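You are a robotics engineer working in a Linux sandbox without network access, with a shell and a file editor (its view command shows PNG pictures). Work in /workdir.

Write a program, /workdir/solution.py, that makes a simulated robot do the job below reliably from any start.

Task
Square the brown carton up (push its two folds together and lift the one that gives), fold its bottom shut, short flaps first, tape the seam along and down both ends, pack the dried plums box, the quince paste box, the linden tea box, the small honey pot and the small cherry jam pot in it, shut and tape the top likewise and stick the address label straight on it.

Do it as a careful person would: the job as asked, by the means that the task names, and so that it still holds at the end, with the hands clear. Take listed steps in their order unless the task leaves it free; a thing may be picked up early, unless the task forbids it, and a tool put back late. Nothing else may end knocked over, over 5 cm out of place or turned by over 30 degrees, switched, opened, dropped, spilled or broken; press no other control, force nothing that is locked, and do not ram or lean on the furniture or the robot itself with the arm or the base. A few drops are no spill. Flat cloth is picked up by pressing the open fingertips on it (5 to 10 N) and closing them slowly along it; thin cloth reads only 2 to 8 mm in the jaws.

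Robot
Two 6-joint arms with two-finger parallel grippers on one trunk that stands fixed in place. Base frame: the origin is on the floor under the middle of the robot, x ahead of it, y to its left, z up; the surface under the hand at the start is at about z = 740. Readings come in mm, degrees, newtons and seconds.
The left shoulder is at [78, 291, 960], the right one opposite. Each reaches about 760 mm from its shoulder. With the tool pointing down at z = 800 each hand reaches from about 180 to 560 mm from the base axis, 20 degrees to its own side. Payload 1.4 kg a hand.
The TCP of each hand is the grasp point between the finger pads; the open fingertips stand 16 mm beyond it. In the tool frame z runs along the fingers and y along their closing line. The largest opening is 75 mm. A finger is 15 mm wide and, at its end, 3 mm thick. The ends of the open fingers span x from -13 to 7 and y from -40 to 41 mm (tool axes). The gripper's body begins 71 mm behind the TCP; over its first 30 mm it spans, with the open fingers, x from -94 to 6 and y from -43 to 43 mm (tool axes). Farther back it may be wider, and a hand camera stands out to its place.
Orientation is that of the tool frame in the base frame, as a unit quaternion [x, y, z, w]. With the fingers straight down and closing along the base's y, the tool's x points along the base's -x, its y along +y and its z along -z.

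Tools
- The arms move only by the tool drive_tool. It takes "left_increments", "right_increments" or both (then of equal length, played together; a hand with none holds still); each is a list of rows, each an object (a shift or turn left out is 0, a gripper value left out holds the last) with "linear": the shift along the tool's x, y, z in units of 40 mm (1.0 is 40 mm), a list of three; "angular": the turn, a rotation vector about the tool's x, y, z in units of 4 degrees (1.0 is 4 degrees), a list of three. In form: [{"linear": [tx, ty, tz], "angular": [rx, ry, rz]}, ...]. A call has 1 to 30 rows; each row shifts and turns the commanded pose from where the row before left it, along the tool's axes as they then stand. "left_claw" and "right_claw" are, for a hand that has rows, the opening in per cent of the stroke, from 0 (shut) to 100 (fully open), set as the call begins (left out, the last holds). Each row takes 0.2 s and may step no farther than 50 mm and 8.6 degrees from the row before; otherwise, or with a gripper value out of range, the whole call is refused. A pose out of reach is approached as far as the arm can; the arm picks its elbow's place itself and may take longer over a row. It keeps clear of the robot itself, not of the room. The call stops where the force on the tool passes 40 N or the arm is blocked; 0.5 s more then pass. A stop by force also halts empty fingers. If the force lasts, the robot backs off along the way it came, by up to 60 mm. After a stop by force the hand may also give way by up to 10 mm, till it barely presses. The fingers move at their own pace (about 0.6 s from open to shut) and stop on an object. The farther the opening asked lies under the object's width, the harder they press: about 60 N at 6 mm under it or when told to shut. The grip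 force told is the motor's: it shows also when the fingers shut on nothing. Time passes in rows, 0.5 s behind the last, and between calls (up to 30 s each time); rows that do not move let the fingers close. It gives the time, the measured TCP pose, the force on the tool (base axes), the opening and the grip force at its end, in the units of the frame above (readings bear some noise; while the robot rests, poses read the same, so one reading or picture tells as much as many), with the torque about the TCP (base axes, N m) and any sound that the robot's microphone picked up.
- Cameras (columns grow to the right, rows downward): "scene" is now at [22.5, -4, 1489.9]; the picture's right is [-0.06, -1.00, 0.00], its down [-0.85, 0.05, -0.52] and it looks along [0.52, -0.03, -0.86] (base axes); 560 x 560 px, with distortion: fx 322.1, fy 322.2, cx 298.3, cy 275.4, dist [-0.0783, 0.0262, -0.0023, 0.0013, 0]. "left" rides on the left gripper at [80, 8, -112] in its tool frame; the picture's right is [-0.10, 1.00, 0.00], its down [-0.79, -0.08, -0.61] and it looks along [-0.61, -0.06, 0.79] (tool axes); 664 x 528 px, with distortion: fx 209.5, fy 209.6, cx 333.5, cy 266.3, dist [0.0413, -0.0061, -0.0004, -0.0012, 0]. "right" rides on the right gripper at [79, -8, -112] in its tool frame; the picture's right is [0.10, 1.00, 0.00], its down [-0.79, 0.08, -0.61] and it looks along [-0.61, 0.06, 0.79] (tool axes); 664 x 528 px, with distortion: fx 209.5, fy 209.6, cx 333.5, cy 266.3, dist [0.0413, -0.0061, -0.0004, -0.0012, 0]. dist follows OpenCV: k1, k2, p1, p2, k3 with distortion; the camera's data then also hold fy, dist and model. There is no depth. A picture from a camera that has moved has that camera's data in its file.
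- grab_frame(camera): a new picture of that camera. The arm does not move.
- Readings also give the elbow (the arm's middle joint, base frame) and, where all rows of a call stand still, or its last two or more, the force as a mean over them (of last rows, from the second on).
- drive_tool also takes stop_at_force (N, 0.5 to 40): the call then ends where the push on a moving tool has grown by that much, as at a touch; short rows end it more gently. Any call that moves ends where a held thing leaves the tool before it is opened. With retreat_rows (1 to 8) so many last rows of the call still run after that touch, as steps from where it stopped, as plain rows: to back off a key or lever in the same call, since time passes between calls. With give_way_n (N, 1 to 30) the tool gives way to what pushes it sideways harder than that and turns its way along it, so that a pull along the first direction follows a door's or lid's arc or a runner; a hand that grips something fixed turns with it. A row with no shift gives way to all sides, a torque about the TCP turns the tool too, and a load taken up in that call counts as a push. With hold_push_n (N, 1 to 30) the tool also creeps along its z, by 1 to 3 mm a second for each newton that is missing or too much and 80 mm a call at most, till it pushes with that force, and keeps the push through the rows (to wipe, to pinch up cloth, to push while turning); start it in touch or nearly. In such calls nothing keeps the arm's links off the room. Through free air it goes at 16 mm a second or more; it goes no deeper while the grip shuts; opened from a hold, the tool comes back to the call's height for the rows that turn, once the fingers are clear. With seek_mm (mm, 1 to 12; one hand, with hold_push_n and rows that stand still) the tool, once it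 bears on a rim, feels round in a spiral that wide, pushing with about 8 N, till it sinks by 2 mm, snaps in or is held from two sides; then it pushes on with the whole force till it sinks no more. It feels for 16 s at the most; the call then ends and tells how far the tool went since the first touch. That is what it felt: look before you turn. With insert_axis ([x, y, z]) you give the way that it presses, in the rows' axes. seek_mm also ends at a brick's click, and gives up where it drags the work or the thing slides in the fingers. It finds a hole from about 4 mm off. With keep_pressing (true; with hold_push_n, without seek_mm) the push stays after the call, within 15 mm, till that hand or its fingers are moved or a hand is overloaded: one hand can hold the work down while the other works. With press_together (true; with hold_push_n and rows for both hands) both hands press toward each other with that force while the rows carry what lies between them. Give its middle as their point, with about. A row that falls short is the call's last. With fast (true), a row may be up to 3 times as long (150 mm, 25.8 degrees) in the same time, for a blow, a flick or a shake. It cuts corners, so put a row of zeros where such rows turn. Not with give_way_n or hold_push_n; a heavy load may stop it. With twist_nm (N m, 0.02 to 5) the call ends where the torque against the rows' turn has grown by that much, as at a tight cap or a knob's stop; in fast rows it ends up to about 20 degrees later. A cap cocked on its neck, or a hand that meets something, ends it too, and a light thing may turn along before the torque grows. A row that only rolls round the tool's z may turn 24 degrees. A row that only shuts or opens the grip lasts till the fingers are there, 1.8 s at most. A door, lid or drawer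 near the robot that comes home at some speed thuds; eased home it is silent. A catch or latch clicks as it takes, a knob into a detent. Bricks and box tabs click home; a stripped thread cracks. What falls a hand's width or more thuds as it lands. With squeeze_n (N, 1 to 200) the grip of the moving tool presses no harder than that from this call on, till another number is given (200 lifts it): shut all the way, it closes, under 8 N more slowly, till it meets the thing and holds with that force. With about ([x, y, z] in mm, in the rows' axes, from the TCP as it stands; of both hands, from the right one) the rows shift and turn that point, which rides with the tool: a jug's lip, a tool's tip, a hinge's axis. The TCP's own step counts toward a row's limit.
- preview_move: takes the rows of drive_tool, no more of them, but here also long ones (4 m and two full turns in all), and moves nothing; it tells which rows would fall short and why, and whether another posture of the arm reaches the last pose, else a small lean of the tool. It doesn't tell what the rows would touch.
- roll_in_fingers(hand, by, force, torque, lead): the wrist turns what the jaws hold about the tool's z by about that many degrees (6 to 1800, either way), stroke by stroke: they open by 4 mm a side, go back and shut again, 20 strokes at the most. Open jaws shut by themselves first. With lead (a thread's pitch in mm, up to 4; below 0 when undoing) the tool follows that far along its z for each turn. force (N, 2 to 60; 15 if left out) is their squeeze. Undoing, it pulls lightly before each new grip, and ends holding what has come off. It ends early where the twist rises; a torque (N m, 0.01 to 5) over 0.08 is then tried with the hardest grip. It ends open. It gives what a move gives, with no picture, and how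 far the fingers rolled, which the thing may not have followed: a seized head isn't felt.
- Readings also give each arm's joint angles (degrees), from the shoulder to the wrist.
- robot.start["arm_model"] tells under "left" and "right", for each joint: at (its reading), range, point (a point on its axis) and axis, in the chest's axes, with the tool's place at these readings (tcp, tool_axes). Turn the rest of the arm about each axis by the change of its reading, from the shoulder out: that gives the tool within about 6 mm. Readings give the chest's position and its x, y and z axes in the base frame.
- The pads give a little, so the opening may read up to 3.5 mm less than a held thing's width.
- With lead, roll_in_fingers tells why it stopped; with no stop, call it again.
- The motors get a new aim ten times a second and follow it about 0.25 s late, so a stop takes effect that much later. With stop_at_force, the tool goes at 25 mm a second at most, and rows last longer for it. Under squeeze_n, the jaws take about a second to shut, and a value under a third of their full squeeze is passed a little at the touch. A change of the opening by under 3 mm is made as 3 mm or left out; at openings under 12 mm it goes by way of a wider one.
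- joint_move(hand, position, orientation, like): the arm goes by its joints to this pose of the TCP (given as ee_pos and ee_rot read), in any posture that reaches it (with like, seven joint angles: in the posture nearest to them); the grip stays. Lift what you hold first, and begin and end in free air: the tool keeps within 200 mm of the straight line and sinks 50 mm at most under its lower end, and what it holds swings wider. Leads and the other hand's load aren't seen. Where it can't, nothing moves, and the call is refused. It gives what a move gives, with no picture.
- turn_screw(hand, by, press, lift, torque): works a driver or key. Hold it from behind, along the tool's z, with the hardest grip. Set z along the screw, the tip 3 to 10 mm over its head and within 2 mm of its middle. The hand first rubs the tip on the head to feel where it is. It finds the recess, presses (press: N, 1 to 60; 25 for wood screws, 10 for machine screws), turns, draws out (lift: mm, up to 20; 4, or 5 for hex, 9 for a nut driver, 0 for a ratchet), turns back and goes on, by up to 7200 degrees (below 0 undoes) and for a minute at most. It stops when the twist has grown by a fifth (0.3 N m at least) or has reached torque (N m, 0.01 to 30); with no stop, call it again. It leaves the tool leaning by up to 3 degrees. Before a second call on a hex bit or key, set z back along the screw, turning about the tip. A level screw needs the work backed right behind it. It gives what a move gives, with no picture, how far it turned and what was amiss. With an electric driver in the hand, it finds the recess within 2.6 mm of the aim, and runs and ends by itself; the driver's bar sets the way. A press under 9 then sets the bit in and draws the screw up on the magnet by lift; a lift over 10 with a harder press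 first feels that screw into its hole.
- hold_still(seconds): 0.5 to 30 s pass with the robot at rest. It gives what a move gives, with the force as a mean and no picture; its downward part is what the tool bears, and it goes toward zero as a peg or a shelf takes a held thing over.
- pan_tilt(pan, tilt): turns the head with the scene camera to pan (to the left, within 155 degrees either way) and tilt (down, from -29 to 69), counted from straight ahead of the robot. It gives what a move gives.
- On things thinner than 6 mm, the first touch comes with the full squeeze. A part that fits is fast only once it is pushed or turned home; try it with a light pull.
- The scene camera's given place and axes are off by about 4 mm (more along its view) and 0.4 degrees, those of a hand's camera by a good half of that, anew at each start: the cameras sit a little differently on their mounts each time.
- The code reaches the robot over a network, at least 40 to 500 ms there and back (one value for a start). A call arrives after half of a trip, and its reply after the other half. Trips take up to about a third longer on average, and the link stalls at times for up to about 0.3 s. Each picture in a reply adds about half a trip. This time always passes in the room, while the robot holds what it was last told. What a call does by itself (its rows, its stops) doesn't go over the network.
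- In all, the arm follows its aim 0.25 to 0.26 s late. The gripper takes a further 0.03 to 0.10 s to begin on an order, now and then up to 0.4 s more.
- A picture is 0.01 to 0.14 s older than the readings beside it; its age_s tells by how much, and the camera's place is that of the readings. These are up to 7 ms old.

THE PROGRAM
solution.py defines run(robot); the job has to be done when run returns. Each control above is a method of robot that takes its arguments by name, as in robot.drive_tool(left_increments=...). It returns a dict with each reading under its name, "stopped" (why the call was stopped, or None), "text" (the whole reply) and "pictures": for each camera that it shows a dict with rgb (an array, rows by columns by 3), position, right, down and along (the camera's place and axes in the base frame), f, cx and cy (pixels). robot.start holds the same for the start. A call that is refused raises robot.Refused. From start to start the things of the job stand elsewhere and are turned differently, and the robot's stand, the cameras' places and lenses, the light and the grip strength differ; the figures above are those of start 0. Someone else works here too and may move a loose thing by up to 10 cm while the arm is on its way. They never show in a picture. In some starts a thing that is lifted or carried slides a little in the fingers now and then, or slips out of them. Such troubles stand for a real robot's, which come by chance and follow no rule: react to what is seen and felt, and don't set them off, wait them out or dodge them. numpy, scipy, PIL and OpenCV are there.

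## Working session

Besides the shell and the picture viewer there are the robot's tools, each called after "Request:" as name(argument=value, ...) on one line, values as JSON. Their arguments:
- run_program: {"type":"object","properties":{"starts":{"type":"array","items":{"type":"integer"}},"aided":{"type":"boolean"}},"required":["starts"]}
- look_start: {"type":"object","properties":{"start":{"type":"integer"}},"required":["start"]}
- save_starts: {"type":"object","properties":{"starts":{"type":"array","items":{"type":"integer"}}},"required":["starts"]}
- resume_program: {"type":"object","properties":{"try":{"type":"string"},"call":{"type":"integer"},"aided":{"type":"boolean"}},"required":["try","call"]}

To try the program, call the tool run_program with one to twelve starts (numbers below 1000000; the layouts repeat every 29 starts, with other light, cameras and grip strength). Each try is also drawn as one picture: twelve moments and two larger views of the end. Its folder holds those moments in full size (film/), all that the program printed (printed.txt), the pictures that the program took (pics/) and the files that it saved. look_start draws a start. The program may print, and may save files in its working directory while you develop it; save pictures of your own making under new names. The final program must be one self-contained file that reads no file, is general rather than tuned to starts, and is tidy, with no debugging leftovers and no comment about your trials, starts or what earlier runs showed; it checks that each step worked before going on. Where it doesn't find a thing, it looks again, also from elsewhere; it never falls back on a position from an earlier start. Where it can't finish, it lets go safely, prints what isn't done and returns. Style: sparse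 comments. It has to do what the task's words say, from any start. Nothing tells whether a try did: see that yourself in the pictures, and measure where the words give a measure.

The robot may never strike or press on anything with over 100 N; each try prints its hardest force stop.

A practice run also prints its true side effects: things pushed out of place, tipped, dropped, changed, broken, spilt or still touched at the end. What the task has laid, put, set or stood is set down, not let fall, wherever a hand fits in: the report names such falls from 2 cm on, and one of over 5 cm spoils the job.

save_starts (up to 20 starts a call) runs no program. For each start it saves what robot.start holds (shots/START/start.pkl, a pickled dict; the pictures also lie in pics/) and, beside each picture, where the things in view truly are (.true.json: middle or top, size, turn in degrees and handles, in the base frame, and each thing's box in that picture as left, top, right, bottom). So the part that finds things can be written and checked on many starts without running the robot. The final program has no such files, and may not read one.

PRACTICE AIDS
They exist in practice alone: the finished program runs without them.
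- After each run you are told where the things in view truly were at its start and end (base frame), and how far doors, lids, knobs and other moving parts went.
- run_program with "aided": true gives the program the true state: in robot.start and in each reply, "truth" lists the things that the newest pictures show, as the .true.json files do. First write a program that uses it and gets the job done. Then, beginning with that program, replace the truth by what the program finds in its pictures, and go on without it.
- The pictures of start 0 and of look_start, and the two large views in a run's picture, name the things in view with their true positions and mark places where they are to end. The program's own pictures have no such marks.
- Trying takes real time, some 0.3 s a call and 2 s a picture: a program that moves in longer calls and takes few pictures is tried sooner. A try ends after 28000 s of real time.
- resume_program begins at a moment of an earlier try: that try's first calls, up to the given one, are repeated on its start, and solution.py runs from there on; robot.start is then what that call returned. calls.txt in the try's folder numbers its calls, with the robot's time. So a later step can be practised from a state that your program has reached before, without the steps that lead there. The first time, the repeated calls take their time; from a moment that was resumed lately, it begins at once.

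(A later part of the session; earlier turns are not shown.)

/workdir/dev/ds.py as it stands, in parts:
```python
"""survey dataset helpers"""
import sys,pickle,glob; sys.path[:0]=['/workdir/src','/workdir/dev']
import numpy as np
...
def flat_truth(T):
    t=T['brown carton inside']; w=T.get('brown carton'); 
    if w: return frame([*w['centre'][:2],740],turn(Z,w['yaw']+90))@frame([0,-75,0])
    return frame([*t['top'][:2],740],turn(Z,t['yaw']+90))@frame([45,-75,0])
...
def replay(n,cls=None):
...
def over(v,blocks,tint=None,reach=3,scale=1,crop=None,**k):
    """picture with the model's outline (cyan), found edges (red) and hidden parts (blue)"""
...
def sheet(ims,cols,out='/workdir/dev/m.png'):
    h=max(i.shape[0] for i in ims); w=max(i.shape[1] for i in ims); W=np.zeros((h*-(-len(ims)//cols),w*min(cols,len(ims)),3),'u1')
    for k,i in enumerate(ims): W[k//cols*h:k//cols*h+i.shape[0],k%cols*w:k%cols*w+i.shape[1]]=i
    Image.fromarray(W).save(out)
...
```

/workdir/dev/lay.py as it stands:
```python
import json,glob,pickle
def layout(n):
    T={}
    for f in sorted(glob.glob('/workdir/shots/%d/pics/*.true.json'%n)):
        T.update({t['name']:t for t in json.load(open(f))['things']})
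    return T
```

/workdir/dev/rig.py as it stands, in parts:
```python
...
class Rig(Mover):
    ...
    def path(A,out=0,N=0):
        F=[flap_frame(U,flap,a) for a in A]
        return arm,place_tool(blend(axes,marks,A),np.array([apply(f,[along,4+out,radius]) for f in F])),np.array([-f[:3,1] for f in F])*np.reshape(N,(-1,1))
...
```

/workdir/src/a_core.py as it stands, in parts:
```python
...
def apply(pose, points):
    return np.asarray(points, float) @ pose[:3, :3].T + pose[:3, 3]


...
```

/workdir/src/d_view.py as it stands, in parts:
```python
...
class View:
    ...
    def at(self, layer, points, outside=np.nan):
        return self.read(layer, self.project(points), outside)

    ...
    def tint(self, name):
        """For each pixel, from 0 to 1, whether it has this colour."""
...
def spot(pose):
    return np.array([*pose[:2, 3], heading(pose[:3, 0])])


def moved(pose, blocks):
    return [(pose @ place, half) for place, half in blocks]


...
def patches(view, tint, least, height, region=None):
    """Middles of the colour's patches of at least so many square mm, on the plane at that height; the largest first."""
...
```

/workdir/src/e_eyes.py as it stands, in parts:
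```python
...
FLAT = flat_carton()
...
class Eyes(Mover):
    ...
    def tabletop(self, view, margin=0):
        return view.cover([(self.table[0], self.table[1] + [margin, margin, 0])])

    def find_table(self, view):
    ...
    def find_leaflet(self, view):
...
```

Request:
run_program(starts=[0,1,2,4,6,7,9,10,12,14,16,17], aided=true)

```text
start 0: the program ran to its end; ended at 101 s after 71 calls; force stops 0; side effects: none; picture: runs/076_start0/film.png
truly, at the start (base frame, mm): dried plums box middle [410.0, 225.0, 758.0], turned -85.0 degrees; brown carton inside top [395.0, 25.0, 818.0], turned -90.0 degrees; quince paste box middle [409.0, 451.0, 754.0], turned -122.0 degrees; linden tea box middle [520.0, 415.0, 760.0], turned 4.0 degrees; small honey pot middle [363.0, -496.0, 761.0], turned 132.0 degrees; small cherry jam pot middle [503.0, -535.0, 761.0], turned -78.0 degrees; address label middle [550.0, 240.0, 815.0], turned -90.0 degrees; brown carton back bottom flap middle [351.0, -125.0, 751.0], turned to 0.0 degrees (shut 90.0, open 0.0); brown carton front bottom flap middle [351.0, 25.0, 742.0], turned to 0.0 degrees (shut 90.0, open 0.0); brown carton left bottom flap middle [355.0, 60.0, 748.0], turned to 0.0 degrees (shut 90.0, open 0.0); brown carton back wall middle [440.0, -125.0, 751.0], turned to 178.0 degrees (shut 90.0, open 0.0); brown carton left wall middle [440.0, 60.0, 748.0], turned to 2.0 degrees (shut 90.0, open 0.0); brown carton back top flap middle [529.0, -125.0, 751.0], turned to 0.0 degrees (shut 90.0, open 0.0); brown carton front top flap middle [529.0, 25.0, 742.0], turned to 0.0 degrees (shut 90.0, open 0.0); brown carton left top flap middle [525.0, 60.0, 748.0], turned to 0.0 degrees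 (shut 90.0, open 0.0); label feeder middle [576.0, 240.0, 777.0], turned -90.0 degrees
truly, at the end (base frame, mm): brown carton middle [440.0, 25.0, 742.0], turned -90.0 degrees; dried plums box middle [410.0, 225.0, 758.0], turned -85.0 degrees; brown carton inside top [395.0, 25.0, 818.0], turned -90.0 degrees; quince paste box middle [409.0, 451.0, 754.0], turned -122.0 degrees; linden tea box middle [520.0, 415.0, 760.0], turned 4.0 degrees; small honey pot middle [363.0, -496.0, 761.0], turned 132.0 degrees; small cherry jam pot middle [503.0, -535.0, 761.0], turned -78.0 degrees; address label middle [550.0, 240.0, 815.0], turned -90.0 degrees
truly, parts that move: brown carton back bottom flap turns from 90 (shut) to 0 (open) degrees: 0 at the start, 0 to 0 on the way, 0 at the end; brown carton front bottom flap turns from 90 (shut) to 0 (open) degrees: 0 at the start, 0 to 0 on the way, 0 at the end; brown carton left bottom flap turns from 90 (shut) to 0 (open) degrees: 0 at the start, 0 to 0 on the way, 0 at the end; brown carton back wall turns from 90 (shut) to 0 (open) degrees: 178 at the start, 178 to 178 on the way, 178 at the end; brown carton left wall turns from 90 (shut) to 0 (open) degrees: 2 at the start, 2 to 2 on the way, 2 at the end; brown carton back top flap turns from 90 (shut) to 0 (open) degrees: 0 at the start, 0 to 0 on the way, 0 at the end; brown carton front top flap turns from 90 (shut) to 0 (open) degrees: 0 at the start, 0 to 0 on the way, 0 at the end; brown carton left top flap turns from 90 (shut) to 0 (open) degrees: 0 at the start, 0 to 0 on the way, 0 at the end
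109

start 1: the program ran to its end; ended at 104 s after 73 calls; force stops 0; side effects: none; picture: runs/076_start1/film.png
truly, at the start (base frame, mm): brown carton middle [524.0, 113.0, 742.0], turned -123.0 degrees; dried plums box middle [486.0, 342.0, 758.0], turned 99.0 degrees; brown carton inside top [486.0, 137.0, 818.0], turned -123.0 degrees; quince paste box middle [699.0, 216.0, 754.0], turned -153.0 degrees; linden tea box middle [537.0, 465.0, 760.0], turned 151.0 degrees; small honey pot middle [392.0, -477.0, 761.0], turned -121.0 degrees; small cherry jam pot middle [723.0, -375.0, 761.0], turned 95.0 degrees; address label middle [611.0, 343.0, 815.0], turned -90.0 degrees; brown carton right bottom flap middle [352.0, 4.0, 744.0], turned to -0.0 degrees (shut 90.0, open 0.0); brown carton back bottom flap middle [367.0, 36.0, 751.0], turned to 0.0 degrees (shut 90.0, open 0.0); brown carton right wall middle [423.0, -42.0, 744.0], turned to 2.0 degrees (shut 90.0, open 0.0); brown carton back wall middle [442.0, -13.0, 751.0], turned to 178.0 degrees (shut 90.0, open 0.0); brown carton back top flap middle [516.0, -61.0, 751.0], turned to 0.0 degrees (shut 90.0, open 0.0); brown carton front bottom flap middle [449.0, 161.0, 742.0], turned to 0.0 degrees (shut 90.0, open 0.0); red tape gun middle [512.0, -224.0, 769.0], turned -5.0 degrees; brown carton left bottom flap middle [472.0, 189.0, 748.0], turned to 0.0 degrees (shut 90.0, open 0.0)
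truly, at the end (base frame, mm): brown carton middle [524.0, 113.0, 742.0], turned -123.0 degrees; dried plums box middle [486.0, 342.0, 758.0], turned 99.0 degrees; brown carton inside top [486.0, 137.0, 818.0], turned -123.0 degrees; quince paste box middle [699.0, 216.0, 754.0], turned -153.0 degrees; linden tea box middle [537.0, 465.0, 760.0], turned 151.0 degrees; small honey pot middle [392.0, -477.0, 761.0], turned -121.0 degrees; small cherry jam pot middle [723.0, -375.0, 761.0], turned 95.0 degrees; address label middle [611.0, 343.0, 815.0], turned -90.0 degrees
truly, parts that move: brown carton right bottom flap turns from 90 (shut) to 0 (open) degrees: -0 at the start, -0 to -0 on the way, -0 at the end; brown carton back bottom flap turns from 90 (shut) to 0 (open) degrees: 0 at the start, 0 to 0 on the way, 0 at the end; brown carton right wall turns from 90 (shut) to 0 (open) degrees: 2 at the start, 2 to 2 on the way, 2 at the end; brown carton back wall turns from 90 (shut) to 0 (open) degrees: 178 at the start, 178 to 178 on the way, 178 at the end; brown carton back top flap turns from 90 (shut) to 0 (open) degrees: 0 at the start, 0 to 0 on the way, 0 at the end; brown carton front bottom flap turns from 90 (shut) to 0 (open) degrees: 0 at the start, 0 to 0 on the way, 0 at the end; brown carton left bottom flap turns from 90 (shut) to 0 (open) degrees: 0 at the start, 0 to 0 on the way, 0 at the end; brown carton left wall turns from 90 (shut) to 0 (open) degrees: 2 at the start, 2 to 2 on the way, 2 at the end
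117

start 2: the program ran to its end; ended at 103 s after 73 calls; force stops 0; side effects: none; picture: runs/076_start2/film.png
truly, at the start (base frame, mm): brown carton middle [433.0, 69.0, 742.0], turned -90.0 degrees; dried plums box middle [402.0, 268.0, 758.0], turned -91.0 degrees; brown carton inside top [389.0, 69.0, 818.0], turned -90.0 degrees; quince paste box middle [707.0, 418.0, 754.0], turned 114.0 degrees; linden tea box middle [484.0, 496.0, 760.0], turned 130.0 degrees; small honey pot middle [420.0, -479.0, 761.0], turned -72.0 degrees; small cherry jam pot middle [565.0, -423.0, 761.0], turned -109.0 degrees; address label middle [555.0, 275.0, 815.0], turned -73.0 degrees; brown carton back bottom flap middle [345.0, -81.0, 751.0], turned to 0.0 degrees (shut 90.0, open 0.0); brown carton front bottom flap middle [344.0, 69.0, 742.0], turned to 0.0 degrees (shut 90.0, open 0.0); brown carton left bottom flap middle [348.0, 104.0, 748.0], turned to 0.0 degrees (shut 90.0, open 0.0); brown carton back wall middle [434.0, -81.0, 751.0], turned to 178.0 degrees (shut 90.0, open 0.0); brown carton left wall middle [433.0, 104.0, 748.0], turned to 2.0 degrees (shut 90.0, open 0.0); brown carton back top flap middle [523.0, -80.0, 751.0], turned to 0.0 degrees (shut 90.0, open 0.0); brown carton front top flap middle [522.0, 70.0, 742.0], turned to 0.0 degrees (shut 90.0, open 0.0); brown carton left top flap middle [518.0, 105.0, 748.0], turned to 0.0 degrees (shut 90.0, open 0.0)
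truly, at the end (base frame, mm): brown carton middle [433.0, 69.0, 742.0], turned -90.0 degrees; dried plums box middle [402.0, 268.0, 758.0], turned -91.0 degrees; brown carton inside top [389.0, 69.0, 818.0], turned -90.0 degrees; quince paste box middle [707.0, 418.0, 754.0], turned 114.0 degrees; linden tea box middle [484.0, 496.0, 760.0], turned 130.0 degrees; small honey pot middle [420.0, -479.0, 761.0], turned -72.0 degrees; small cherry jam pot middle [565.0, -423.0, 761.0], turned -109.0 degrees; address label middle [555.0, 275.0, 815.0], turned -73.0 degrees
truly, parts that move: brown carton back bottom flap turns from 90 (shut) to 0 (open) degrees: 0 at the start, 0 to 0 on the way, 0 at the end; brown carton front bottom flap turns from 90 (shut) to 0 (open) degrees: 0 at the start, 0 to 0 on the way, 0 at the end; brown carton left bottom flap turns from 90 (shut) to 0 (open) degrees: 0 at the start, 0 to 0 on the way, 0 at the end; brown carton back wall turns from 90 (shut) to 0 (open) degrees: 178 at the start, 178 to 178 on the way, 178 at the end; brown carton left wall turns from 90 (shut) to 0 (open) degrees: 2 at the start, 2 to 2 on the way, 2 at the end; brown carton back top flap turns from 90 (shut) to 0 (open) degrees: 0 at the start, 0 to 0 on the way, 0 at the end; brown carton front top flap turns from 90 (shut) to 0 (open) degrees: 0 at the start, 0 to 0 on the way, 0 at the end; brown carton left top flap turns from 90 (shut) to 0 (open) degrees: 0 at the start, 0 to 0 on the way, 0 at the end
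117

start 4: the program ran to its end; ended at 119 s after 73 calls; force stops 0; side effects: none; picture: runs/076_start4/film.png
truly, at the start (base frame, mm): brown carton middle [359.0, 86.0, 742.0], turned -60.0 degrees; dried plums box middle [343.0, 301.0, 758.0], turned -89.0 degrees; brown carton inside top [320.0, 64.0, 818.0], turned -60.0 degrees; quince paste box middle [321.0, 521.0, 754.0], turned 31.0 degrees; linden tea box middle [479.0, 465.0, 760.0], turned -162.0 degrees; small honey pot middle [449.0, -499.0, 761.0], turned -13.0 degrees; small cherry jam pot middle [556.0, -445.0, 761.0], turned 42.0 degrees; address label middle [428.0, 308.0, 815.0], turned -87.0 degrees; brown carton back bottom flap middle [356.0, -88.0, 751.0], turned to 0.0 degrees (shut 90.0, open 0.0); brown carton front bottom flap middle [282.0, 42.0, 742.0], turned to 0.0 degrees (shut 90.0, open 0.0); brown carton left bottom flap middle [268.0, 74.0, 748.0], turned to 0.0 degrees (shut 90.0, open 0.0); brown carton left wall middle [341.0, 117.0, 748.0], turned to 2.0 degrees (shut 90.0, open 0.0); brown carton left top flap middle [415.0, 159.0, 748.0], turned to 0.0 degrees (shut 90.0, open 0.0); label feeder middle [454.0, 309.0, 777.0], turned -87.0 degrees; brown carton back wall middle [433.0, -44.0, 751.0], turned to 178.0 degrees (shut 90.0, open 0.0); brown carton front top flap middle [436.0, 130.0, 742.0], turned to 0.0 degrees (shut 90.0, open 0.0)
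truly, at the end (base frame, mm): dried plums box middle [343.0, 301.0, 758.0], turned -89.0 degrees; brown carton inside top [320.0, 64.0, 818.0], turned -60.0 degrees; quince paste box middle [321.0, 521.0, 754.0], turned 31.0 degrees; linden tea box middle [479.0, 465.0, 760.0], turned -162.0 degrees; small honey pot middle [449.0, -499.0, 761.0], turned -13.0 degrees; small cherry jam pot middle [556.0, -445.0, 761.0], turned 42.0 degrees; address label middle [428.0, 308.0, 815.0], turned -87.0 degrees
truly, parts that move: brown carton back bottom flap turns from 90 (shut) to 0 (open) degrees: 0 at the start, 0 to 0 on the way, 0 at the end; brown carton front bottom flap turns from 90 (shut) to 0 (open) degrees: 0 at the start, 0 to 0 on the way, 0 at the end; brown carton left bottom flap turns from 90 (shut) to 0 (open) degrees: 0 at the start, 0 to 0 on the way, 0 at the end; brown carton left wall turns from 90 (shut) to 0 (open) degrees: 2 at the start, 2 to 2 on the way, 2 at the end; brown carton left top flap turns from 90 (shut) to 0 (open) degrees: 0 at the start, 0 to 0 on the way, 0 at the end; brown carton back wall turns from 90 (shut) to 0 (open) degrees: 178 at the start, 178 to 178 on the way, 178 at the end; brown carton front top flap turns from 90 (shut) to 0 (open) degrees: 0 at the start, 0 to 0 on the way, 0 at the end; brown carton back top flap turns from 90 (shut) to 0 (open) degrees: 0 at the start, 0 to 0 on the way, 0 at the end
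111

start 6: the program ran to its end; ended at 109 s after 71 calls; force stops 0; side effects: none; picture: runs/076_start6/film.png
truly, at the start (base frame, mm): brown carton middle [463.0, 11.0, 742.0], turned -97.0 degrees; dried plums box middle [415.0, 216.0, 758.0], turned 133.0 degrees; brown carton inside top [419.0, 16.0, 818.0], turned -97.0 degrees; quince paste box middle [590.0, 430.0, 754.0], turned 40.0 degrees; linden tea box middle [691.0, 184.0, 760.0], turned 124.0 degrees; small honey pot middle [400.0, -522.0, 761.0], turned 72.0 degrees; small cherry jam pot middle [490.0, -545.0, 761.0], turned 7.0 degrees; address label middle [524.0, 295.0, 815.0], turned -102.0 degrees; red tape gun middle [520.0, -357.0, 769.0], turned 13.0 degrees; brown carton right bottom flap middle [355.0, -162.0, 744.0], turned to -0.0 degrees (shut 90.0, open 0.0); brown carton right wall middle [440.0, -173.0, 744.0], turned to 2.0 degrees (shut 90.0, open 0.0); label feeder middle [550.0, 290.0, 777.0], turned -102.0 degrees; brown carton right top flap middle [524.0, -184.0, 744.0], turned to -0.0 degrees (shut 90.0, open 0.0); brown carton back bottom flap middle [356.0, -127.0, 751.0], turned to 0.0 degrees (shut 90.0, open 0.0); brown carton back wall middle [444.0, -138.0, 751.0], turned to 178.0 degrees (shut 90.0, open 0.0)
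truly, at the end (base frame, mm): brown carton middle [463.0, 11.0, 742.0], turned -97.0 degrees; dried plums box middle [415.0, 216.0, 758.0], turned 133.0 degrees; brown carton inside top [419.0, 16.0, 818.0], turned -97.0 degrees; quince paste box middle [590.0, 430.0, 754.0], turned 40.0 degrees; linden tea box middle [691.0, 184.0, 760.0], turned 124.0 degrees; small honey pot middle [400.0, -522.0, 761.0], turned 72.0 degrees; small cherry jam pot middle [490.0, -545.0, 761.0], turned 7.0 degrees; address label middle [524.0, 295.0, 815.0], turned -102.0 degrees
truly, parts that move: brown carton right bottom flap turns from 90 (shut) to 0 (open) degrees: -0 at the start, -0 to -0 on the way, -0 at the end; brown carton right wall turns from 90 (shut) to 0 (open) degrees: 2 at the start, 2 to 2 on the way, 2 at the end; brown carton right top flap turns from 90 (shut) to 0 (open) degrees: -0 at the start, -0 to -0 on the way, -0 at the end; brown carton back bottom flap turns from 90 (shut) to 0 (open) degrees: 0 at the start, 0 to 0 on the way, 0 at the end; brown carton back wall turns from 90 (shut) to 0 (open) degrees: 178 at the start, 178 to 178 on the way, 178 at the end; brown carton left bottom flap turns from 90 (shut) to 0 (open) degrees: 0 at the start, 0 to 0 on the way, 0 at the end; brown carton front bottom flap turns from 90 (shut) to 0 (open) degrees: 0 at the start, 0 to 0 on the way, 0 at the end; brown carton left wall turns from 90 (shut) to 0 (open) degrees: 2 at the start, 2 to 2 on the way, 2 at the end
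103

start 7: the program crashed; ended at 17 s after 14 calls; force stops 0; side effects: none; picture: runs/076_start7/film.png
truly, at the start (base frame, mm): dried plums box middle [375.0, 251.0, 758.0], turned 65.0 degrees; brown carton inside top [307.0, 73.0, 818.0], turned -97.0 degrees; quince paste box middle [270.0, 281.0, 754.0], turned 139.0 degrees; linden tea box middle [383.0, 431.0, 760.0], turned -27.0 degrees; small honey pot middle [368.0, -474.0, 761.0], turned 165.0 degrees; small cherry jam pot middle [499.0, -382.0, 761.0], turned 121.0 degrees; address label middle [504.0, 270.0, 815.0], turned -93.0 degrees; brown carton left bottom flap middle [271.0, 113.0, 748.0], turned to 0.0 degrees (shut 90.0, open 0.0); brown carton left wall middle [355.0, 103.0, 748.0], turned to 2.0 degrees (shut 90.0, open 0.0); brown carton front bottom flap middle [263.0, 78.0, 742.0], turned to 0.0 degrees (shut 90.0, open 0.0); brown carton left top flap middle [440.0, 94.0, 748.0], turned to 0.0 degrees (shut 90.0, open 0.0); red tape gun middle [439.0, -263.0, 769.0], turned 0.0 degrees; brown carton front top flap middle [440.0, 58.0, 742.0], turned to 0.0 degrees (shut 90.0, open 0.0); label feeder middle [530.0, 268.0, 777.0], turned -93.0 degrees; brown carton back bottom flap middle [246.0, -70.0, 751.0], turned to 0.0 degrees (shut 90.0, open 0.0); brown carton back wall middle [334.0, -81.0, 751.0], turned to 178.0 degrees (shut 90.0, open 0.0)
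truly, at the end (base frame, mm): dried plums box middle [375.0, 251.0, 758.0], turned 65.0 degrees; brown carton inside top [307.0, 73.0, 818.0], turned -97.0 degrees; quince paste box middle [270.0, 281.0, 754.0], turned 139.0 degrees; linden tea box middle [383.0, 431.0, 760.0], turned -27.0 degrees; small honey pot middle [368.0, -474.0, 761.0], turned 165.0 degrees; small cherry jam pot middle [499.0, -382.0, 761.0], turned 121.0 degrees; address label middle [504.0, 270.0, 815.0], turned -93.0 degrees
truly, parts that move: brown carton left bottom flap turns from 90 (shut) to 0 (open) degrees: 0 at the start, 0 to 0 on the way, 0 at the end; brown carton left wall turns from 90 (shut) to 0 (open) degrees: 2 at the start, 2 to 2 on the way, 2 at the end; brown carton front bottom flap turns from 90 (shut) to 0 (open) degrees: 0 at the start, 0 to 0 on the way, 0 at the end; brown carton left top flap turns from 90 (shut) to 0 (open) degrees: 0 at the start, 0 to 0 on the way, 0 at the end; brown carton front top flap turns from 90 (shut) to 0 (open) degrees: 0 at the start, 0 to 0 on the way, 0 at the end; brown carton back bottom flap turns from 90 (shut) to 0 (open) degrees: 0 at the start, 0 to 0 on the way, 0 at the end; brown carton back wall turns from 90 (shut) to 0 (open) degrees: 178 at the start, 178 to 178 on the way, 178 at the end; brown carton right wall turns from 90 (shut) to 0 (open) degrees: 2 at the start, 2 to 2 on the way, 2 at the end
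20
Traceback (most recent call last):
  File "solution.py", line 14, in run
    flat=b.survey(); log(spot(flat),b.left.offset,b.right.offset); b.look()
  File "/workdir/src/e_eyes.py", line 220, in survey
    flat, views, readings = self.seek('the flat carton', self.find_flat, hands=False), [], {}
                            ~~~~~~~~~^^^^^^^^^^^^^^^^^^^^^^^^^^^^^^^^^^^^^^^^^^^^^^^^
  File "/workdir/src/e_eyes.py", line 108, in seek
    raise Trouble('%s is not in view' % name)
a_core.Trouble: the flat carton is not in view

start 9: the program ran to its end; ended at 122 s after 77 calls; force stops 0; side effects: none; picture: runs/076_start9/film.png
truly, at the start (base frame, mm): brown carton middle [434.0, 42.0, 742.0], turned -89.0 degrees; dried plums box middle [336.0, 253.0, 758.0], turned -143.0 degrees; brown carton inside top [389.0, 41.0, 818.0], turned -89.0 degrees; quince paste box middle [405.0, 446.0, 754.0], turned 116.0 degrees; linden tea box middle [638.0, 394.0, 760.0], turned -62.0 degrees; small honey pot middle [524.0, -448.0, 761.0], turned -157.0 degrees; small cherry jam pot middle [409.0, -434.0, 761.0], turned 140.0 degrees; address label middle [537.0, 247.0, 815.0], turned -76.0 degrees; red tape gun middle [482.0, -301.0, 769.0], turned 4.0 degrees; brown carton right bottom flap middle [353.0, -145.0, 744.0], turned to -0.0 degrees (shut 90.0, open 0.0); brown carton back bottom flap middle [348.0, -110.0, 751.0], turned to 0.0 degrees (shut 90.0, open 0.0); brown carton right wall middle [438.0, -143.0, 744.0], turned to 2.0 degrees (shut 90.0, open 0.0); brown carton back wall middle [437.0, -108.0, 751.0], turned to 178.0 degrees (shut 90.0, open 0.0)
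truly, at the end (base frame, mm): brown carton middle [434.0, 42.0, 742.0], turned -89.0 degrees; dried plums box middle [336.0, 253.0, 758.0], turned -143.0 degrees; brown carton inside top [389.0, 41.0, 818.0], turned -89.0 degrees; quince paste box middle [405.0, 446.0, 754.0], turned 116.0 degrees; linden tea box middle [638.0, 394.0, 760.0], turned -62.0 degrees; small honey pot middle [524.0, -448.0, 761.0], turned -157.0 degrees; small cherry jam pot middle [409.0, -434.0, 761.0], turned 140.0 degrees; address label middle [537.0, 247.0, 815.0], turned -76.0 degrees
truly, parts that move: brown carton right bottom flap turns from 90 (shut) to 0 (open) degrees: -0 at the start, -0 to -0 on the way, -0 at the end; brown carton back bottom flap turns from 90 (shut) to 0 (open) degrees: 0 at the start, 0 to 0 on the way, 0 at the end; brown carton right wall turns from 90 (shut) to 0 (open) degrees: 2 at the start, 2 to 2 on the way, 2 at the end; brown carton back wall turns from 90 (shut) to 0 (open) degrees: 178 at the start, 178 to 178 on the way, 178 at the end; brown carton left bottom flap turns from 90 (shut) to 0 (open) degrees: 0 at the start, 0 to 0 on the way, 0 at the end; brown carton front bottom flap turns from 90 (shut) to 0 (open) degrees: 0 at the start, 0 to 0 on the way, 0 at the end; brown carton left wall turns from 90 (shut) to 0 (open) degrees: 2 at the start, 2 to 2 on the way, 2 at the end; brown carton left top flap turns from 90 (shut) to 0 (open) degrees: 0 at the start, 0 to 0 on the way, 0 at the end
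111

start 10: the program crashed; ended at 18 s after 14 calls; force stops 0; side effects: none; picture: runs/076_start10/film.png
truly, at the start (base frame, mm): brown carton middle [435.0, -42.0, 742.0], turned -72.0 degrees; dried plums box middle [318.0, 258.0, 758.0], turned 110.0 degrees; brown carton inside top [392.0, -56.0, 818.0], turned -72.0 degrees; quince paste box middle [392.0, 409.0, 754.0], turned 172.0 degrees; linden tea box middle [596.0, 84.0, 760.0], turned -118.0 degrees; small honey pot middle [398.0, -514.0, 761.0], turned 162.0 degrees; small cherry jam pot middle [587.0, -544.0, 761.0], turned 79.0 degrees; address label middle [432.0, 249.0, 815.0], turned -59.0 degrees; red tape gun middle [427.0, -371.0, 769.0], turned -5.0 degrees; label feeder middle [454.0, 263.0, 777.0], turned -59.0 degrees; brown carton right bottom flap middle [413.0, -244.0, 744.0], turned to -0.0 degrees (shut 90.0, open 0.0); brown carton back bottom flap middle [398.0, -212.0, 751.0], turned to 0.0 degrees (shut 90.0, open 0.0); brown carton back wall middle [482.0, -184.0, 751.0], turned to 178.0 degrees (shut 90.0, open 0.0)
truly, at the end (base frame, mm): brown carton middle [435.0, -42.0, 742.0], turned -72.0 degrees; dried plums box middle [318.0, 258.0, 758.0], turned 110.0 degrees; brown carton inside top [392.0, -56.0, 818.0], turned -72.0 degrees; quince paste box middle [392.0, 409.0, 754.0], turned 172.0 degrees; linden tea box middle [596.0, 84.0, 760.0], turned -118.0 degrees; small honey pot middle [398.0, -514.0, 761.0], turned 162.0 degrees; small cherry jam pot middle [587.0, -544.0, 761.0], turned 79.0 degrees; address label middle [432.0, 249.0, 815.0], turned -59.0 degrees
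truly, parts that move: brown carton right bottom flap turns from 90 (shut) to 0 (open) degrees: -0 at the start, -0 to -0 on the way, -0 at the end; brown carton back bottom flap turns from 90 (shut) to 0 (open) degrees: 0 at the start, 0 to 0 on the way, 0 at the end; brown carton back wall turns from 90 (shut) to 0 (open) degrees: 178 at the start, 178 to 178 on the way, 178 at the end
22
Traceback (most recent call last):
  File "solution.py", line 14, in run
    flat=b.survey(); log(spot(flat),b.left.offset,b.right.offset); b.look()
  File "/workdir/src/e_eyes.py", line 220, in survey
    flat, views, readings = self.seek('the flat carton', self.find_flat, hands=False), [], {}
                            ~~~~~~~~~^^^^^^^^^^^^^^^^^^^^^^^^^^^^^^^^^^^^^^^^^^^^^^^^
  File "/workdir/src/e_eyes.py", line 108, in seek
    raise Trouble('%s is not in view' % name)
a_core.Trouble: the flat carton is not in view

start 12: the program ran to its end; ended at 123 s after 73 calls; force stops 0; side effects: none; picture: runs/076_start12/film.png
truly, at the start (base frame, mm): brown carton middle [440.0, 25.0, 742.0], turned -90.0 degrees; dried plums box middle [327.0, 244.0, 758.0], turned 77.0 degrees; brown carton inside top [395.0, 25.0, 818.0], turned -90.0 degrees; quince paste box middle [357.0, 420.0, 754.0], turned -6.0 degrees; linden tea box middle [530.0, 435.0, 760.0], turned -176.0 degrees; small honey pot middle [483.0, -488.0, 761.0], turned 83.0 degrees; small cherry jam pot middle [563.0, -473.0, 761.0], turned 130.0 degrees; address label middle [550.0, 240.0, 815.0], turned -90.0 degrees; red tape gun middle [456.0, -341.0, 769.0], turned 2.0 degrees; brown carton left bottom flap middle [355.0, 60.0, 748.0], turned to 0.0 degrees (shut 90.0, open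 0.0); brown carton front bottom flap middle [351.0, 25.0, 742.0], turned to 0.0 degrees (shut 90.0, open 0.0); brown carton left wall middle [440.0, 60.0, 748.0], turned to 2.0 degrees (shut 90.0, open 0.0); brown carton right bottom flap middle [355.0, -160.0, 744.0], turned to -0.0 degrees (shut 90.0, open 0.0); brown carton left top flap middle [525.0, 60.0, 748.0], turned to 0.0 degrees (shut 90.0, open 0.0); brown carton back bottom flap middle [351.0, -125.0, 751.0], turned to 0.0 degrees (shut 90.0, open 0.0); label feeder middle [576.0, 240.0, 777.0], turned -90.0 degrees
truly, at the end (base frame, mm): brown carton middle [440.0, 25.0, 742.0], turned -90.0 degrees; dried plums box middle [327.0, 244.0, 758.0], turned 77.0 degrees; brown carton inside top [395.0, 25.0, 818.0], turned -90.0 degrees; quince paste box middle [357.0, 420.0, 754.0], turned -6.0 degrees; linden tea box middle [530.0, 435.0, 760.0], turned -176.0 degrees; small honey pot middle [483.0, -488.0, 761.0], turned 83.0 degrees; small cherry jam pot middle [563.0, -473.0, 761.0], turned 130.0 degrees; address label middle [550.0, 240.0, 815.0], turned -90.0 degrees
truly, parts that move: brown carton left bottom flap turns from 90 (shut) to 0 (open) degrees: 0 at the start, 0 to 0 on the way, 0 at the end; brown carton front bottom flap turns from 90 (shut) to 0 (open) degrees: 0 at the start, 0 to 0 on the way, 0 at the end; brown carton left wall turns from 90 (shut) to 0 (open) degrees: 2 at the start, 2 to 2 on the way, 2 at the end; brown carton right bottom flap turns from 90 (shut) to 0 (open) degrees: -0 at the start, -0 to -0 on the way, -0 at the end; brown carton left top flap turns from 90 (shut) to 0 (open) degrees: 0 at the start, 0 to 0 on the way, 0 at the end; brown carton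 back bottom flap turns from 90 (shut) to 0 (open) degrees: 0 at the start, 0 to 0 on the way, 0 at the end; brown carton right wall turns from 90 (shut) to 0 (open) degrees: 2 at the start, 2 to 2 on the way, 2 at the end; brown carton back wall turns from 90 (shut) to 0 (open) degrees: 178 at the start, 178 to 178 on the way, 178 at the end
113

start 14: the program ran to its end; ended at 105 s after 74 calls; force stops 0; side effects: none; picture: runs/076_start14/film.png
truly, at the start (base frame, mm): brown carton middle [466.0, 81.0, 742.0], turned -87.0 degrees; dried plums box middle [504.0, 277.0, 758.0], turned 36.0 degrees; brown carton inside top [422.0, 79.0, 818.0], turned -87.0 degrees; quince paste box middle [523.0, 457.0, 754.0], turned 22.0 degrees; linden tea box middle [657.0, 101.0, 760.0], turned -60.0 degrees; small honey pot middle [433.0, -446.0, 761.0], turned 65.0 degrees; small cherry jam pot middle [647.0, -485.0, 761.0], turned 167.0 degrees; address label middle [611.0, 290.0, 815.0], turned -86.0 degrees; brown carton back bottom flap middle [384.0, -73.0, 751.0], turned to 0.0 degrees (shut 90.0, open 0.0); brown carton back wall middle [473.0, -69.0, 751.0], turned to 178.0 degrees (shut 90.0, open 0.0); brown carton front bottom flap middle [377.0, 76.0, 742.0], turned to 0.0 degrees (shut 90.0, open 0.0); brown carton left bottom flap middle [380.0, 112.0, 748.0], turned to 0.0 degrees (shut 90.0, open 0.0); red tape gun middle [491.0, -248.0, 769.0], turned 2.0 degrees; brown carton back top flap middle [562.0, -65.0, 751.0], turned to 0.0 degrees (shut 90.0, open 0.0); brown carton left wall middle [464.0, 116.0, 748.0], turned to 2.0 degrees (shut 90.0, open 0.0); brown carton front top flap middle [555.0, 85.0, 742.0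], turned to 0.0 degrees (shut 90.0, open 0.0)
truly, at the end (base frame, mm): brown carton middle [466.0, 81.0, 742.0], turned -87.0 degrees; dried plums box middle [504.0, 277.0, 758.0], turned 36.0 degrees; brown carton inside top [422.0, 79.0, 818.0], turned -87.0 degrees; quince paste box middle [523.0, 457.0, 754.0], turned 22.0 degrees; linden tea box middle [657.0, 101.0, 760.0], turned -60.0 degrees; small honey pot middle [433.0, -446.0, 761.0], turned 65.0 degrees; small cherry jam pot middle [647.0, -485.0, 761.0], turned 167.0 degrees; address label middle [611.0, 290.0, 815.0], turned -86.0 degrees
truly, parts that move: brown carton back bottom flap turns from 90 (shut) to 0 (open) degrees: 0 at the start, 0 to 0 on the way, 0 at the end; brown carton back wall turns from 90 (shut) to 0 (open) degrees: 178 at the start, 178 to 178 on the way, 178 at the end; brown carton front bottom flap turns from 90 (shut) to 0 (open) degrees: 0 at the start, 0 to 0 on the way, 0 at the end; brown carton left bottom flap turns from 90 (shut) to 0 (open) degrees: 0 at the start, 0 to 0 on the way, 0 at the end; brown carton back top flap turns from 90 (shut) to 0 (open) degrees: 0 at the start, 0 to 0 on the way, 0 at the end; brown carton left wall turns from 90 (shut) to 0 (open) degrees: 2 at the start, 2 to 2 on the way, 2 at the end; brown carton front top flap turns from 90 (shut) to 0 (open) degrees: 0 at the start, 0 to 0 on the way, 0 at the end; brown carton left top flap turns from 90 (shut) to 0 (open) degrees: 0 at the start, 0 to 0 on the way, 0 at the end
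113

start 16: the program ran to its end; ended at 100 s after 73 calls; force stops 0; side effects: none; picture: runs/076_start16/film.png
truly, at the start (base frame, mm): brown carton middle [498.0, 72.0, 742.0], turned -78.0 degrees; dried plums box middle [553.0, 241.0, 758.0], turned 5.0 degrees; brown carton inside top [455.0, 62.0, 818.0], turned -78.0 degrees; quince paste box middle [471.0, 438.0, 754.0], turned 37.0 degrees; linden tea box middle [673.0, 446.0, 760.0], turned 89.0 degrees; small honey pot middle [508.0, -472.0, 761.0], turned 42.0 degrees; small cherry jam pot middle [726.0, -435.0, 761.0], turned 123.0 degrees; address label middle [673.0, 290.0, 815.0], turned -109.0 degrees; brown carton back bottom flap middle [443.0, -94.0, 751.0], turned to 0.0 degrees (shut 90.0, open 0.0); brown carton front bottom flap middle [412.0, 53.0, 742.0], turned to 0.0 degrees (shut 90.0, open 0.0); brown carton left bottom flap middle [408.0, 88.0, 748.0], turned to 0.0 degrees (shut 90.0, open 0.0); brown carton back wall middle [530.0, -75.0, 751.0], turned to 178.0 degrees (shut 90.0, open 0.0); brown carton left wall middle [491.0, 106.0, 748.0], turned to 2.0 degrees (shut 90.0, open 0.0); brown carton back top flap middle [617.0, -56.0, 751.0], turned to 0.0 degrees (shut 90.0, open 0.0); brown carton front top flap middle [585.0, 91.0, 742.0], turned to 0.0 degrees (shut 90.0, open 0.0); brown carton left top flap middle [574.0, 124.0, 748.0], turned to 0.0 degrees (shut 90.0, open 0.0)
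truly, at the end (base frame, mm): brown carton middle [498.0, 72.0, 742.0], turned -78.0 degrees; dried plums box middle [553.0, 241.0, 758.0], turned 5.0 degrees; brown carton inside top [455.0, 62.0, 818.0], turned -78.0 degrees; quince paste box middle [471.0, 438.0, 754.0], turned 37.0 degrees; linden tea box middle [673.0, 446.0, 760.0], turned 89.0 degrees; small honey pot middle [508.0, -472.0, 761.0], turned 42.0 degrees; small cherry jam pot middle [726.0, -435.0, 761.0], turned 123.0 degrees; address label middle [673.0, 290.0, 815.0], turned -109.0 degrees
truly, parts that move: brown carton back bottom flap turns from 90 (shut) to 0 (open) degrees: 0 at the start, 0 to 0 on the way, 0 at the end; brown carton front bottom flap turns from 90 (shut) to 0 (open) degrees: 0 at the start, 0 to 0 on the way, 0 at the end; brown carton left bottom flap turns from 90 (shut) to 0 (open) degrees: 0 at the start, 0 to 0 on the way, 0 at the end; brown carton back wall turns from 90 (shut) to 0 (open) degrees: 178 at the start, 178 to 178 on the way, 178 at the end; brown carton left wall turns from 90 (shut) to 0 (open) degrees: 2 at the start, 2 to 2 on the way, 2 at the end; brown carton back top flap turns from 90 (shut) to 0 (open) degrees: 0 at the start, 0 to 0 on the way, 0 at the end; brown carton front top flap turns from 90 (shut) to 0 (open) degrees: 0 at the start, 0 to 0 on the way, 0 at the end; brown carton left top flap turns from 90 (shut) to 0 (open) degrees: 0 at the start, 0 to 0 on the way, 0 at the end
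114

start 17: the program ran to its end; ended at 106 s after 73 calls; force stops 0; side effects: none; picture: runs/076_start17/film.png
truly, at the start (base frame, mm): brown carton middle [359.0, 65.0, 742.0], turned -75.0 degrees; dried plums box middle [602.0, 45.0, 758.0], turned -69.0 degrees; brown carton inside top [316.0, 53.0, 818.0], turned -75.0 degrees; quince paste box middle [385.0, 268.0, 754.0], turned 144.0 degrees; linden tea box middle [486.0, 449.0, 760.0], turned 15.0 degrees; small honey pot middle [451.0, -452.0, 761.0], turned 109.0 degrees; small cherry jam pot middle [351.0, -517.0, 761.0], turned -179.0 degrees; address label middle [539.0, 254.0, 815.0], turned -99.0 degrees; brown carton left wall middle [350.0, 99.0, 748.0], turned to 2.0 degrees (shut 90.0, open 0.0); brown carton left top flap middle [432.0, 121.0, 748.0], turned to 0.0 degrees (shut 90.0, open 0.0); brown carton left bottom flap middle [268.0, 77.0, 748.0], turned to 0.0 degrees (shut 90.0, open 0.0); brown carton front top flap middle [445.0, 88.0, 742.0], turned to 0.0 degrees (shut 90.0, open 0.0); brown carton front bottom flap middle [273.0, 42.0, 742.0], turned to 0.0 degrees (shut 90.0, open 0.0); label feeder middle [565.0, 250.0, 777.0], turned -99.0 degrees; red tape gun middle [451.0, -272.0, 769.0], turned 15.0 degrees; brown carton back wall middle [398.0, -80.0, 751.0], turned to 178.0 degrees (shut 90.0, open 0.0)
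truly, at the end (base frame, mm): brown carton middle [359.0, 65.0, 742.0], turned -75.0 degrees; dried plums box middle [602.0, 45.0, 758.0], turned -69.0 degrees; brown carton inside top [316.0, 53.0, 818.0], turned -75.0 degrees; quince paste box middle [385.0, 268.0, 754.0], turned 144.0 degrees; linden tea box middle [486.0, 449.0, 760.0], turned 15.0 degrees; small honey pot middle [451.0, -452.0, 761.0], turned 109.0 degrees; small cherry jam pot middle [351.0, -517.0, 761.0], turned -179.0 degrees; address label middle [539.0, 254.0, 815.0], turned -99.0 degrees
truly, parts that move: brown carton left wall turns from 90 (shut) to 0 (open) degrees: 2 at the start, 2 to 2 on the way, 2 at the end; brown carton left top flap turns from 90 (shut) to 0 (open) degrees: 0 at the start, 0 to 0 on the way, 0 at the end; brown carton left bottom flap turns from 90 (shut) to 0 (open) degrees: 0 at the start, 0 to 0 on the way, 0 at the end; brown carton front top flap turns from 90 (shut) to 0 (open) degrees: 0 at the start, 0 to 0 on the way, 0 at the end; brown carton front bottom flap turns from 90 (shut) to 0 (open) degrees: 0 at the start, 0 to 0 on the way, 0 at the end; brown carton back wall turns from 90 (shut) to 0 (open) degrees: 178 at the start, 178 to 178 on the way, 178 at the end; brown carton right bottom flap turns from 90 (shut) to 0 (open) degrees: -0 at the start, -0 to -0 on the way, -0 at the end; brown carton back bottom flap turns from 90 (shut) to 0 (open) degrees: 0 at the start, 0 to 0 on the way, 0 at the end
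112
```

```bash
cd /workdir && cat > /tmp/t9.py <<'E'
import sys; sys.path[:0]=['/workdir/dev']
from ds import *
ims=[]
for n in (7,10):
    b,shots,T=replay(n); v=shots[0][2]; b.find_table(v); b.find_leaflet(v); print(spot(b.table[0]),b.table[1]*2,spot(b.leaflet),v.green)
    print([(p[0],p[1]) for p in patches(v,'card',10000,TABLE+8,b.tabletop(v,70))])
    K=flat_truth(T); print(v.at(v.colour,apply(K,[[0,0,10],[-90,-100,10],[90,100,10]])))
    ims+=[over(v,moved(K,FLAT),'card')[60:400],np.dstack([v.tint('card')*255]*3).astype('u1')[60:400]]
sheet(ims,2)
E
python3 /tmp/t9.py; cat runs/076_start0/log.txt
```

```text
[565.    2.5   0. ] [ 750. 1285.    1.] [ 655.36 -110.74   10.79] [-0.09 -0.15  4.93]
[(146436.81034722814, array([391.14, -67.42])), (76715.3382460915, array([385.63, 619.97]))]
[[ 0.32 -0.18 -0.03]
 [ 0.33 -0.17 -0.1 ]
 [ 0.33 -0.18 -0.05]]
[562.08 -96.8   -0.26] [ 731.31 1276.9     1.  ] [682.44  21.56  -1.31] [-0.14 -0.16  4.71]
[(127417.19549699314, array([ 471.82, -172.3 ])), (69597.1695485739, array([375.65, 528.15])), (10424.782649474218, array([818.71, 575.96]))]
[[ 0.35 -0.18 -0.01]
 [ 0.36 -0.19 -0.06]
 [ 0.36 -0.17  0.01]]
left [ 0.1  0.3 -0.1  0.1  0.   0.1] 0.027
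left [ 0.5  0.1 -0.2  0.2 -0.   0.1] 0.027
left [0.5 0.2 0.4 0.2 0.  0.2] 0.028
left [-0.4  0.6 -0.5  0.1  0.1  0. ] 0.019
left [ 0.7  0.7 -0.   0.1  0.1 -0. ] 0.028
left [-1.1 -0.2 -0.2 -0.1 -0.1  0. ] 0.03
left [-0.8  0.9 -0.4 -0.   0.  -0. ] 0.049
left [-0.5  0.6 -0.5  0.   0.1  0. ] 0.047
left [-1.5  0.1 -0.2 -0.   0.1 -0. ] 0.025
right [-0.   0.1 -0.6 -0.   0.  -0.1] 0.022
right [ 0.   0.  -0.1  0.1 -0.1 -0. ] 0.027
right [ 0.1  0.1  0.   0.1 -0.  -0.1] 0.026
right [-0.4  0.2  0.3 -0.   0.1 -0. ] 0.032
right [-0.5  0.5 -0.1 -0.   0.1 -0. ] 0.03
right [-0.4  0.  -0.6 -0.2 -0.  -0. ] 0.035
right [-0.2  0.3  0.2  0.2 -0.1  0.1] 0.054
right [-0.1  0.1 -0.   0.2  0.   0. ] 0.033
right [-0.5  0.5 -0.2  0.2  0.1  0.1] 0.027
[437.7 -49.2   0.2] [ 0.   0.3 -0.8  1.9 -0.7  2.6] [-0.1  0.7 -0.5 -1.8 -0.2 -3.3]
```

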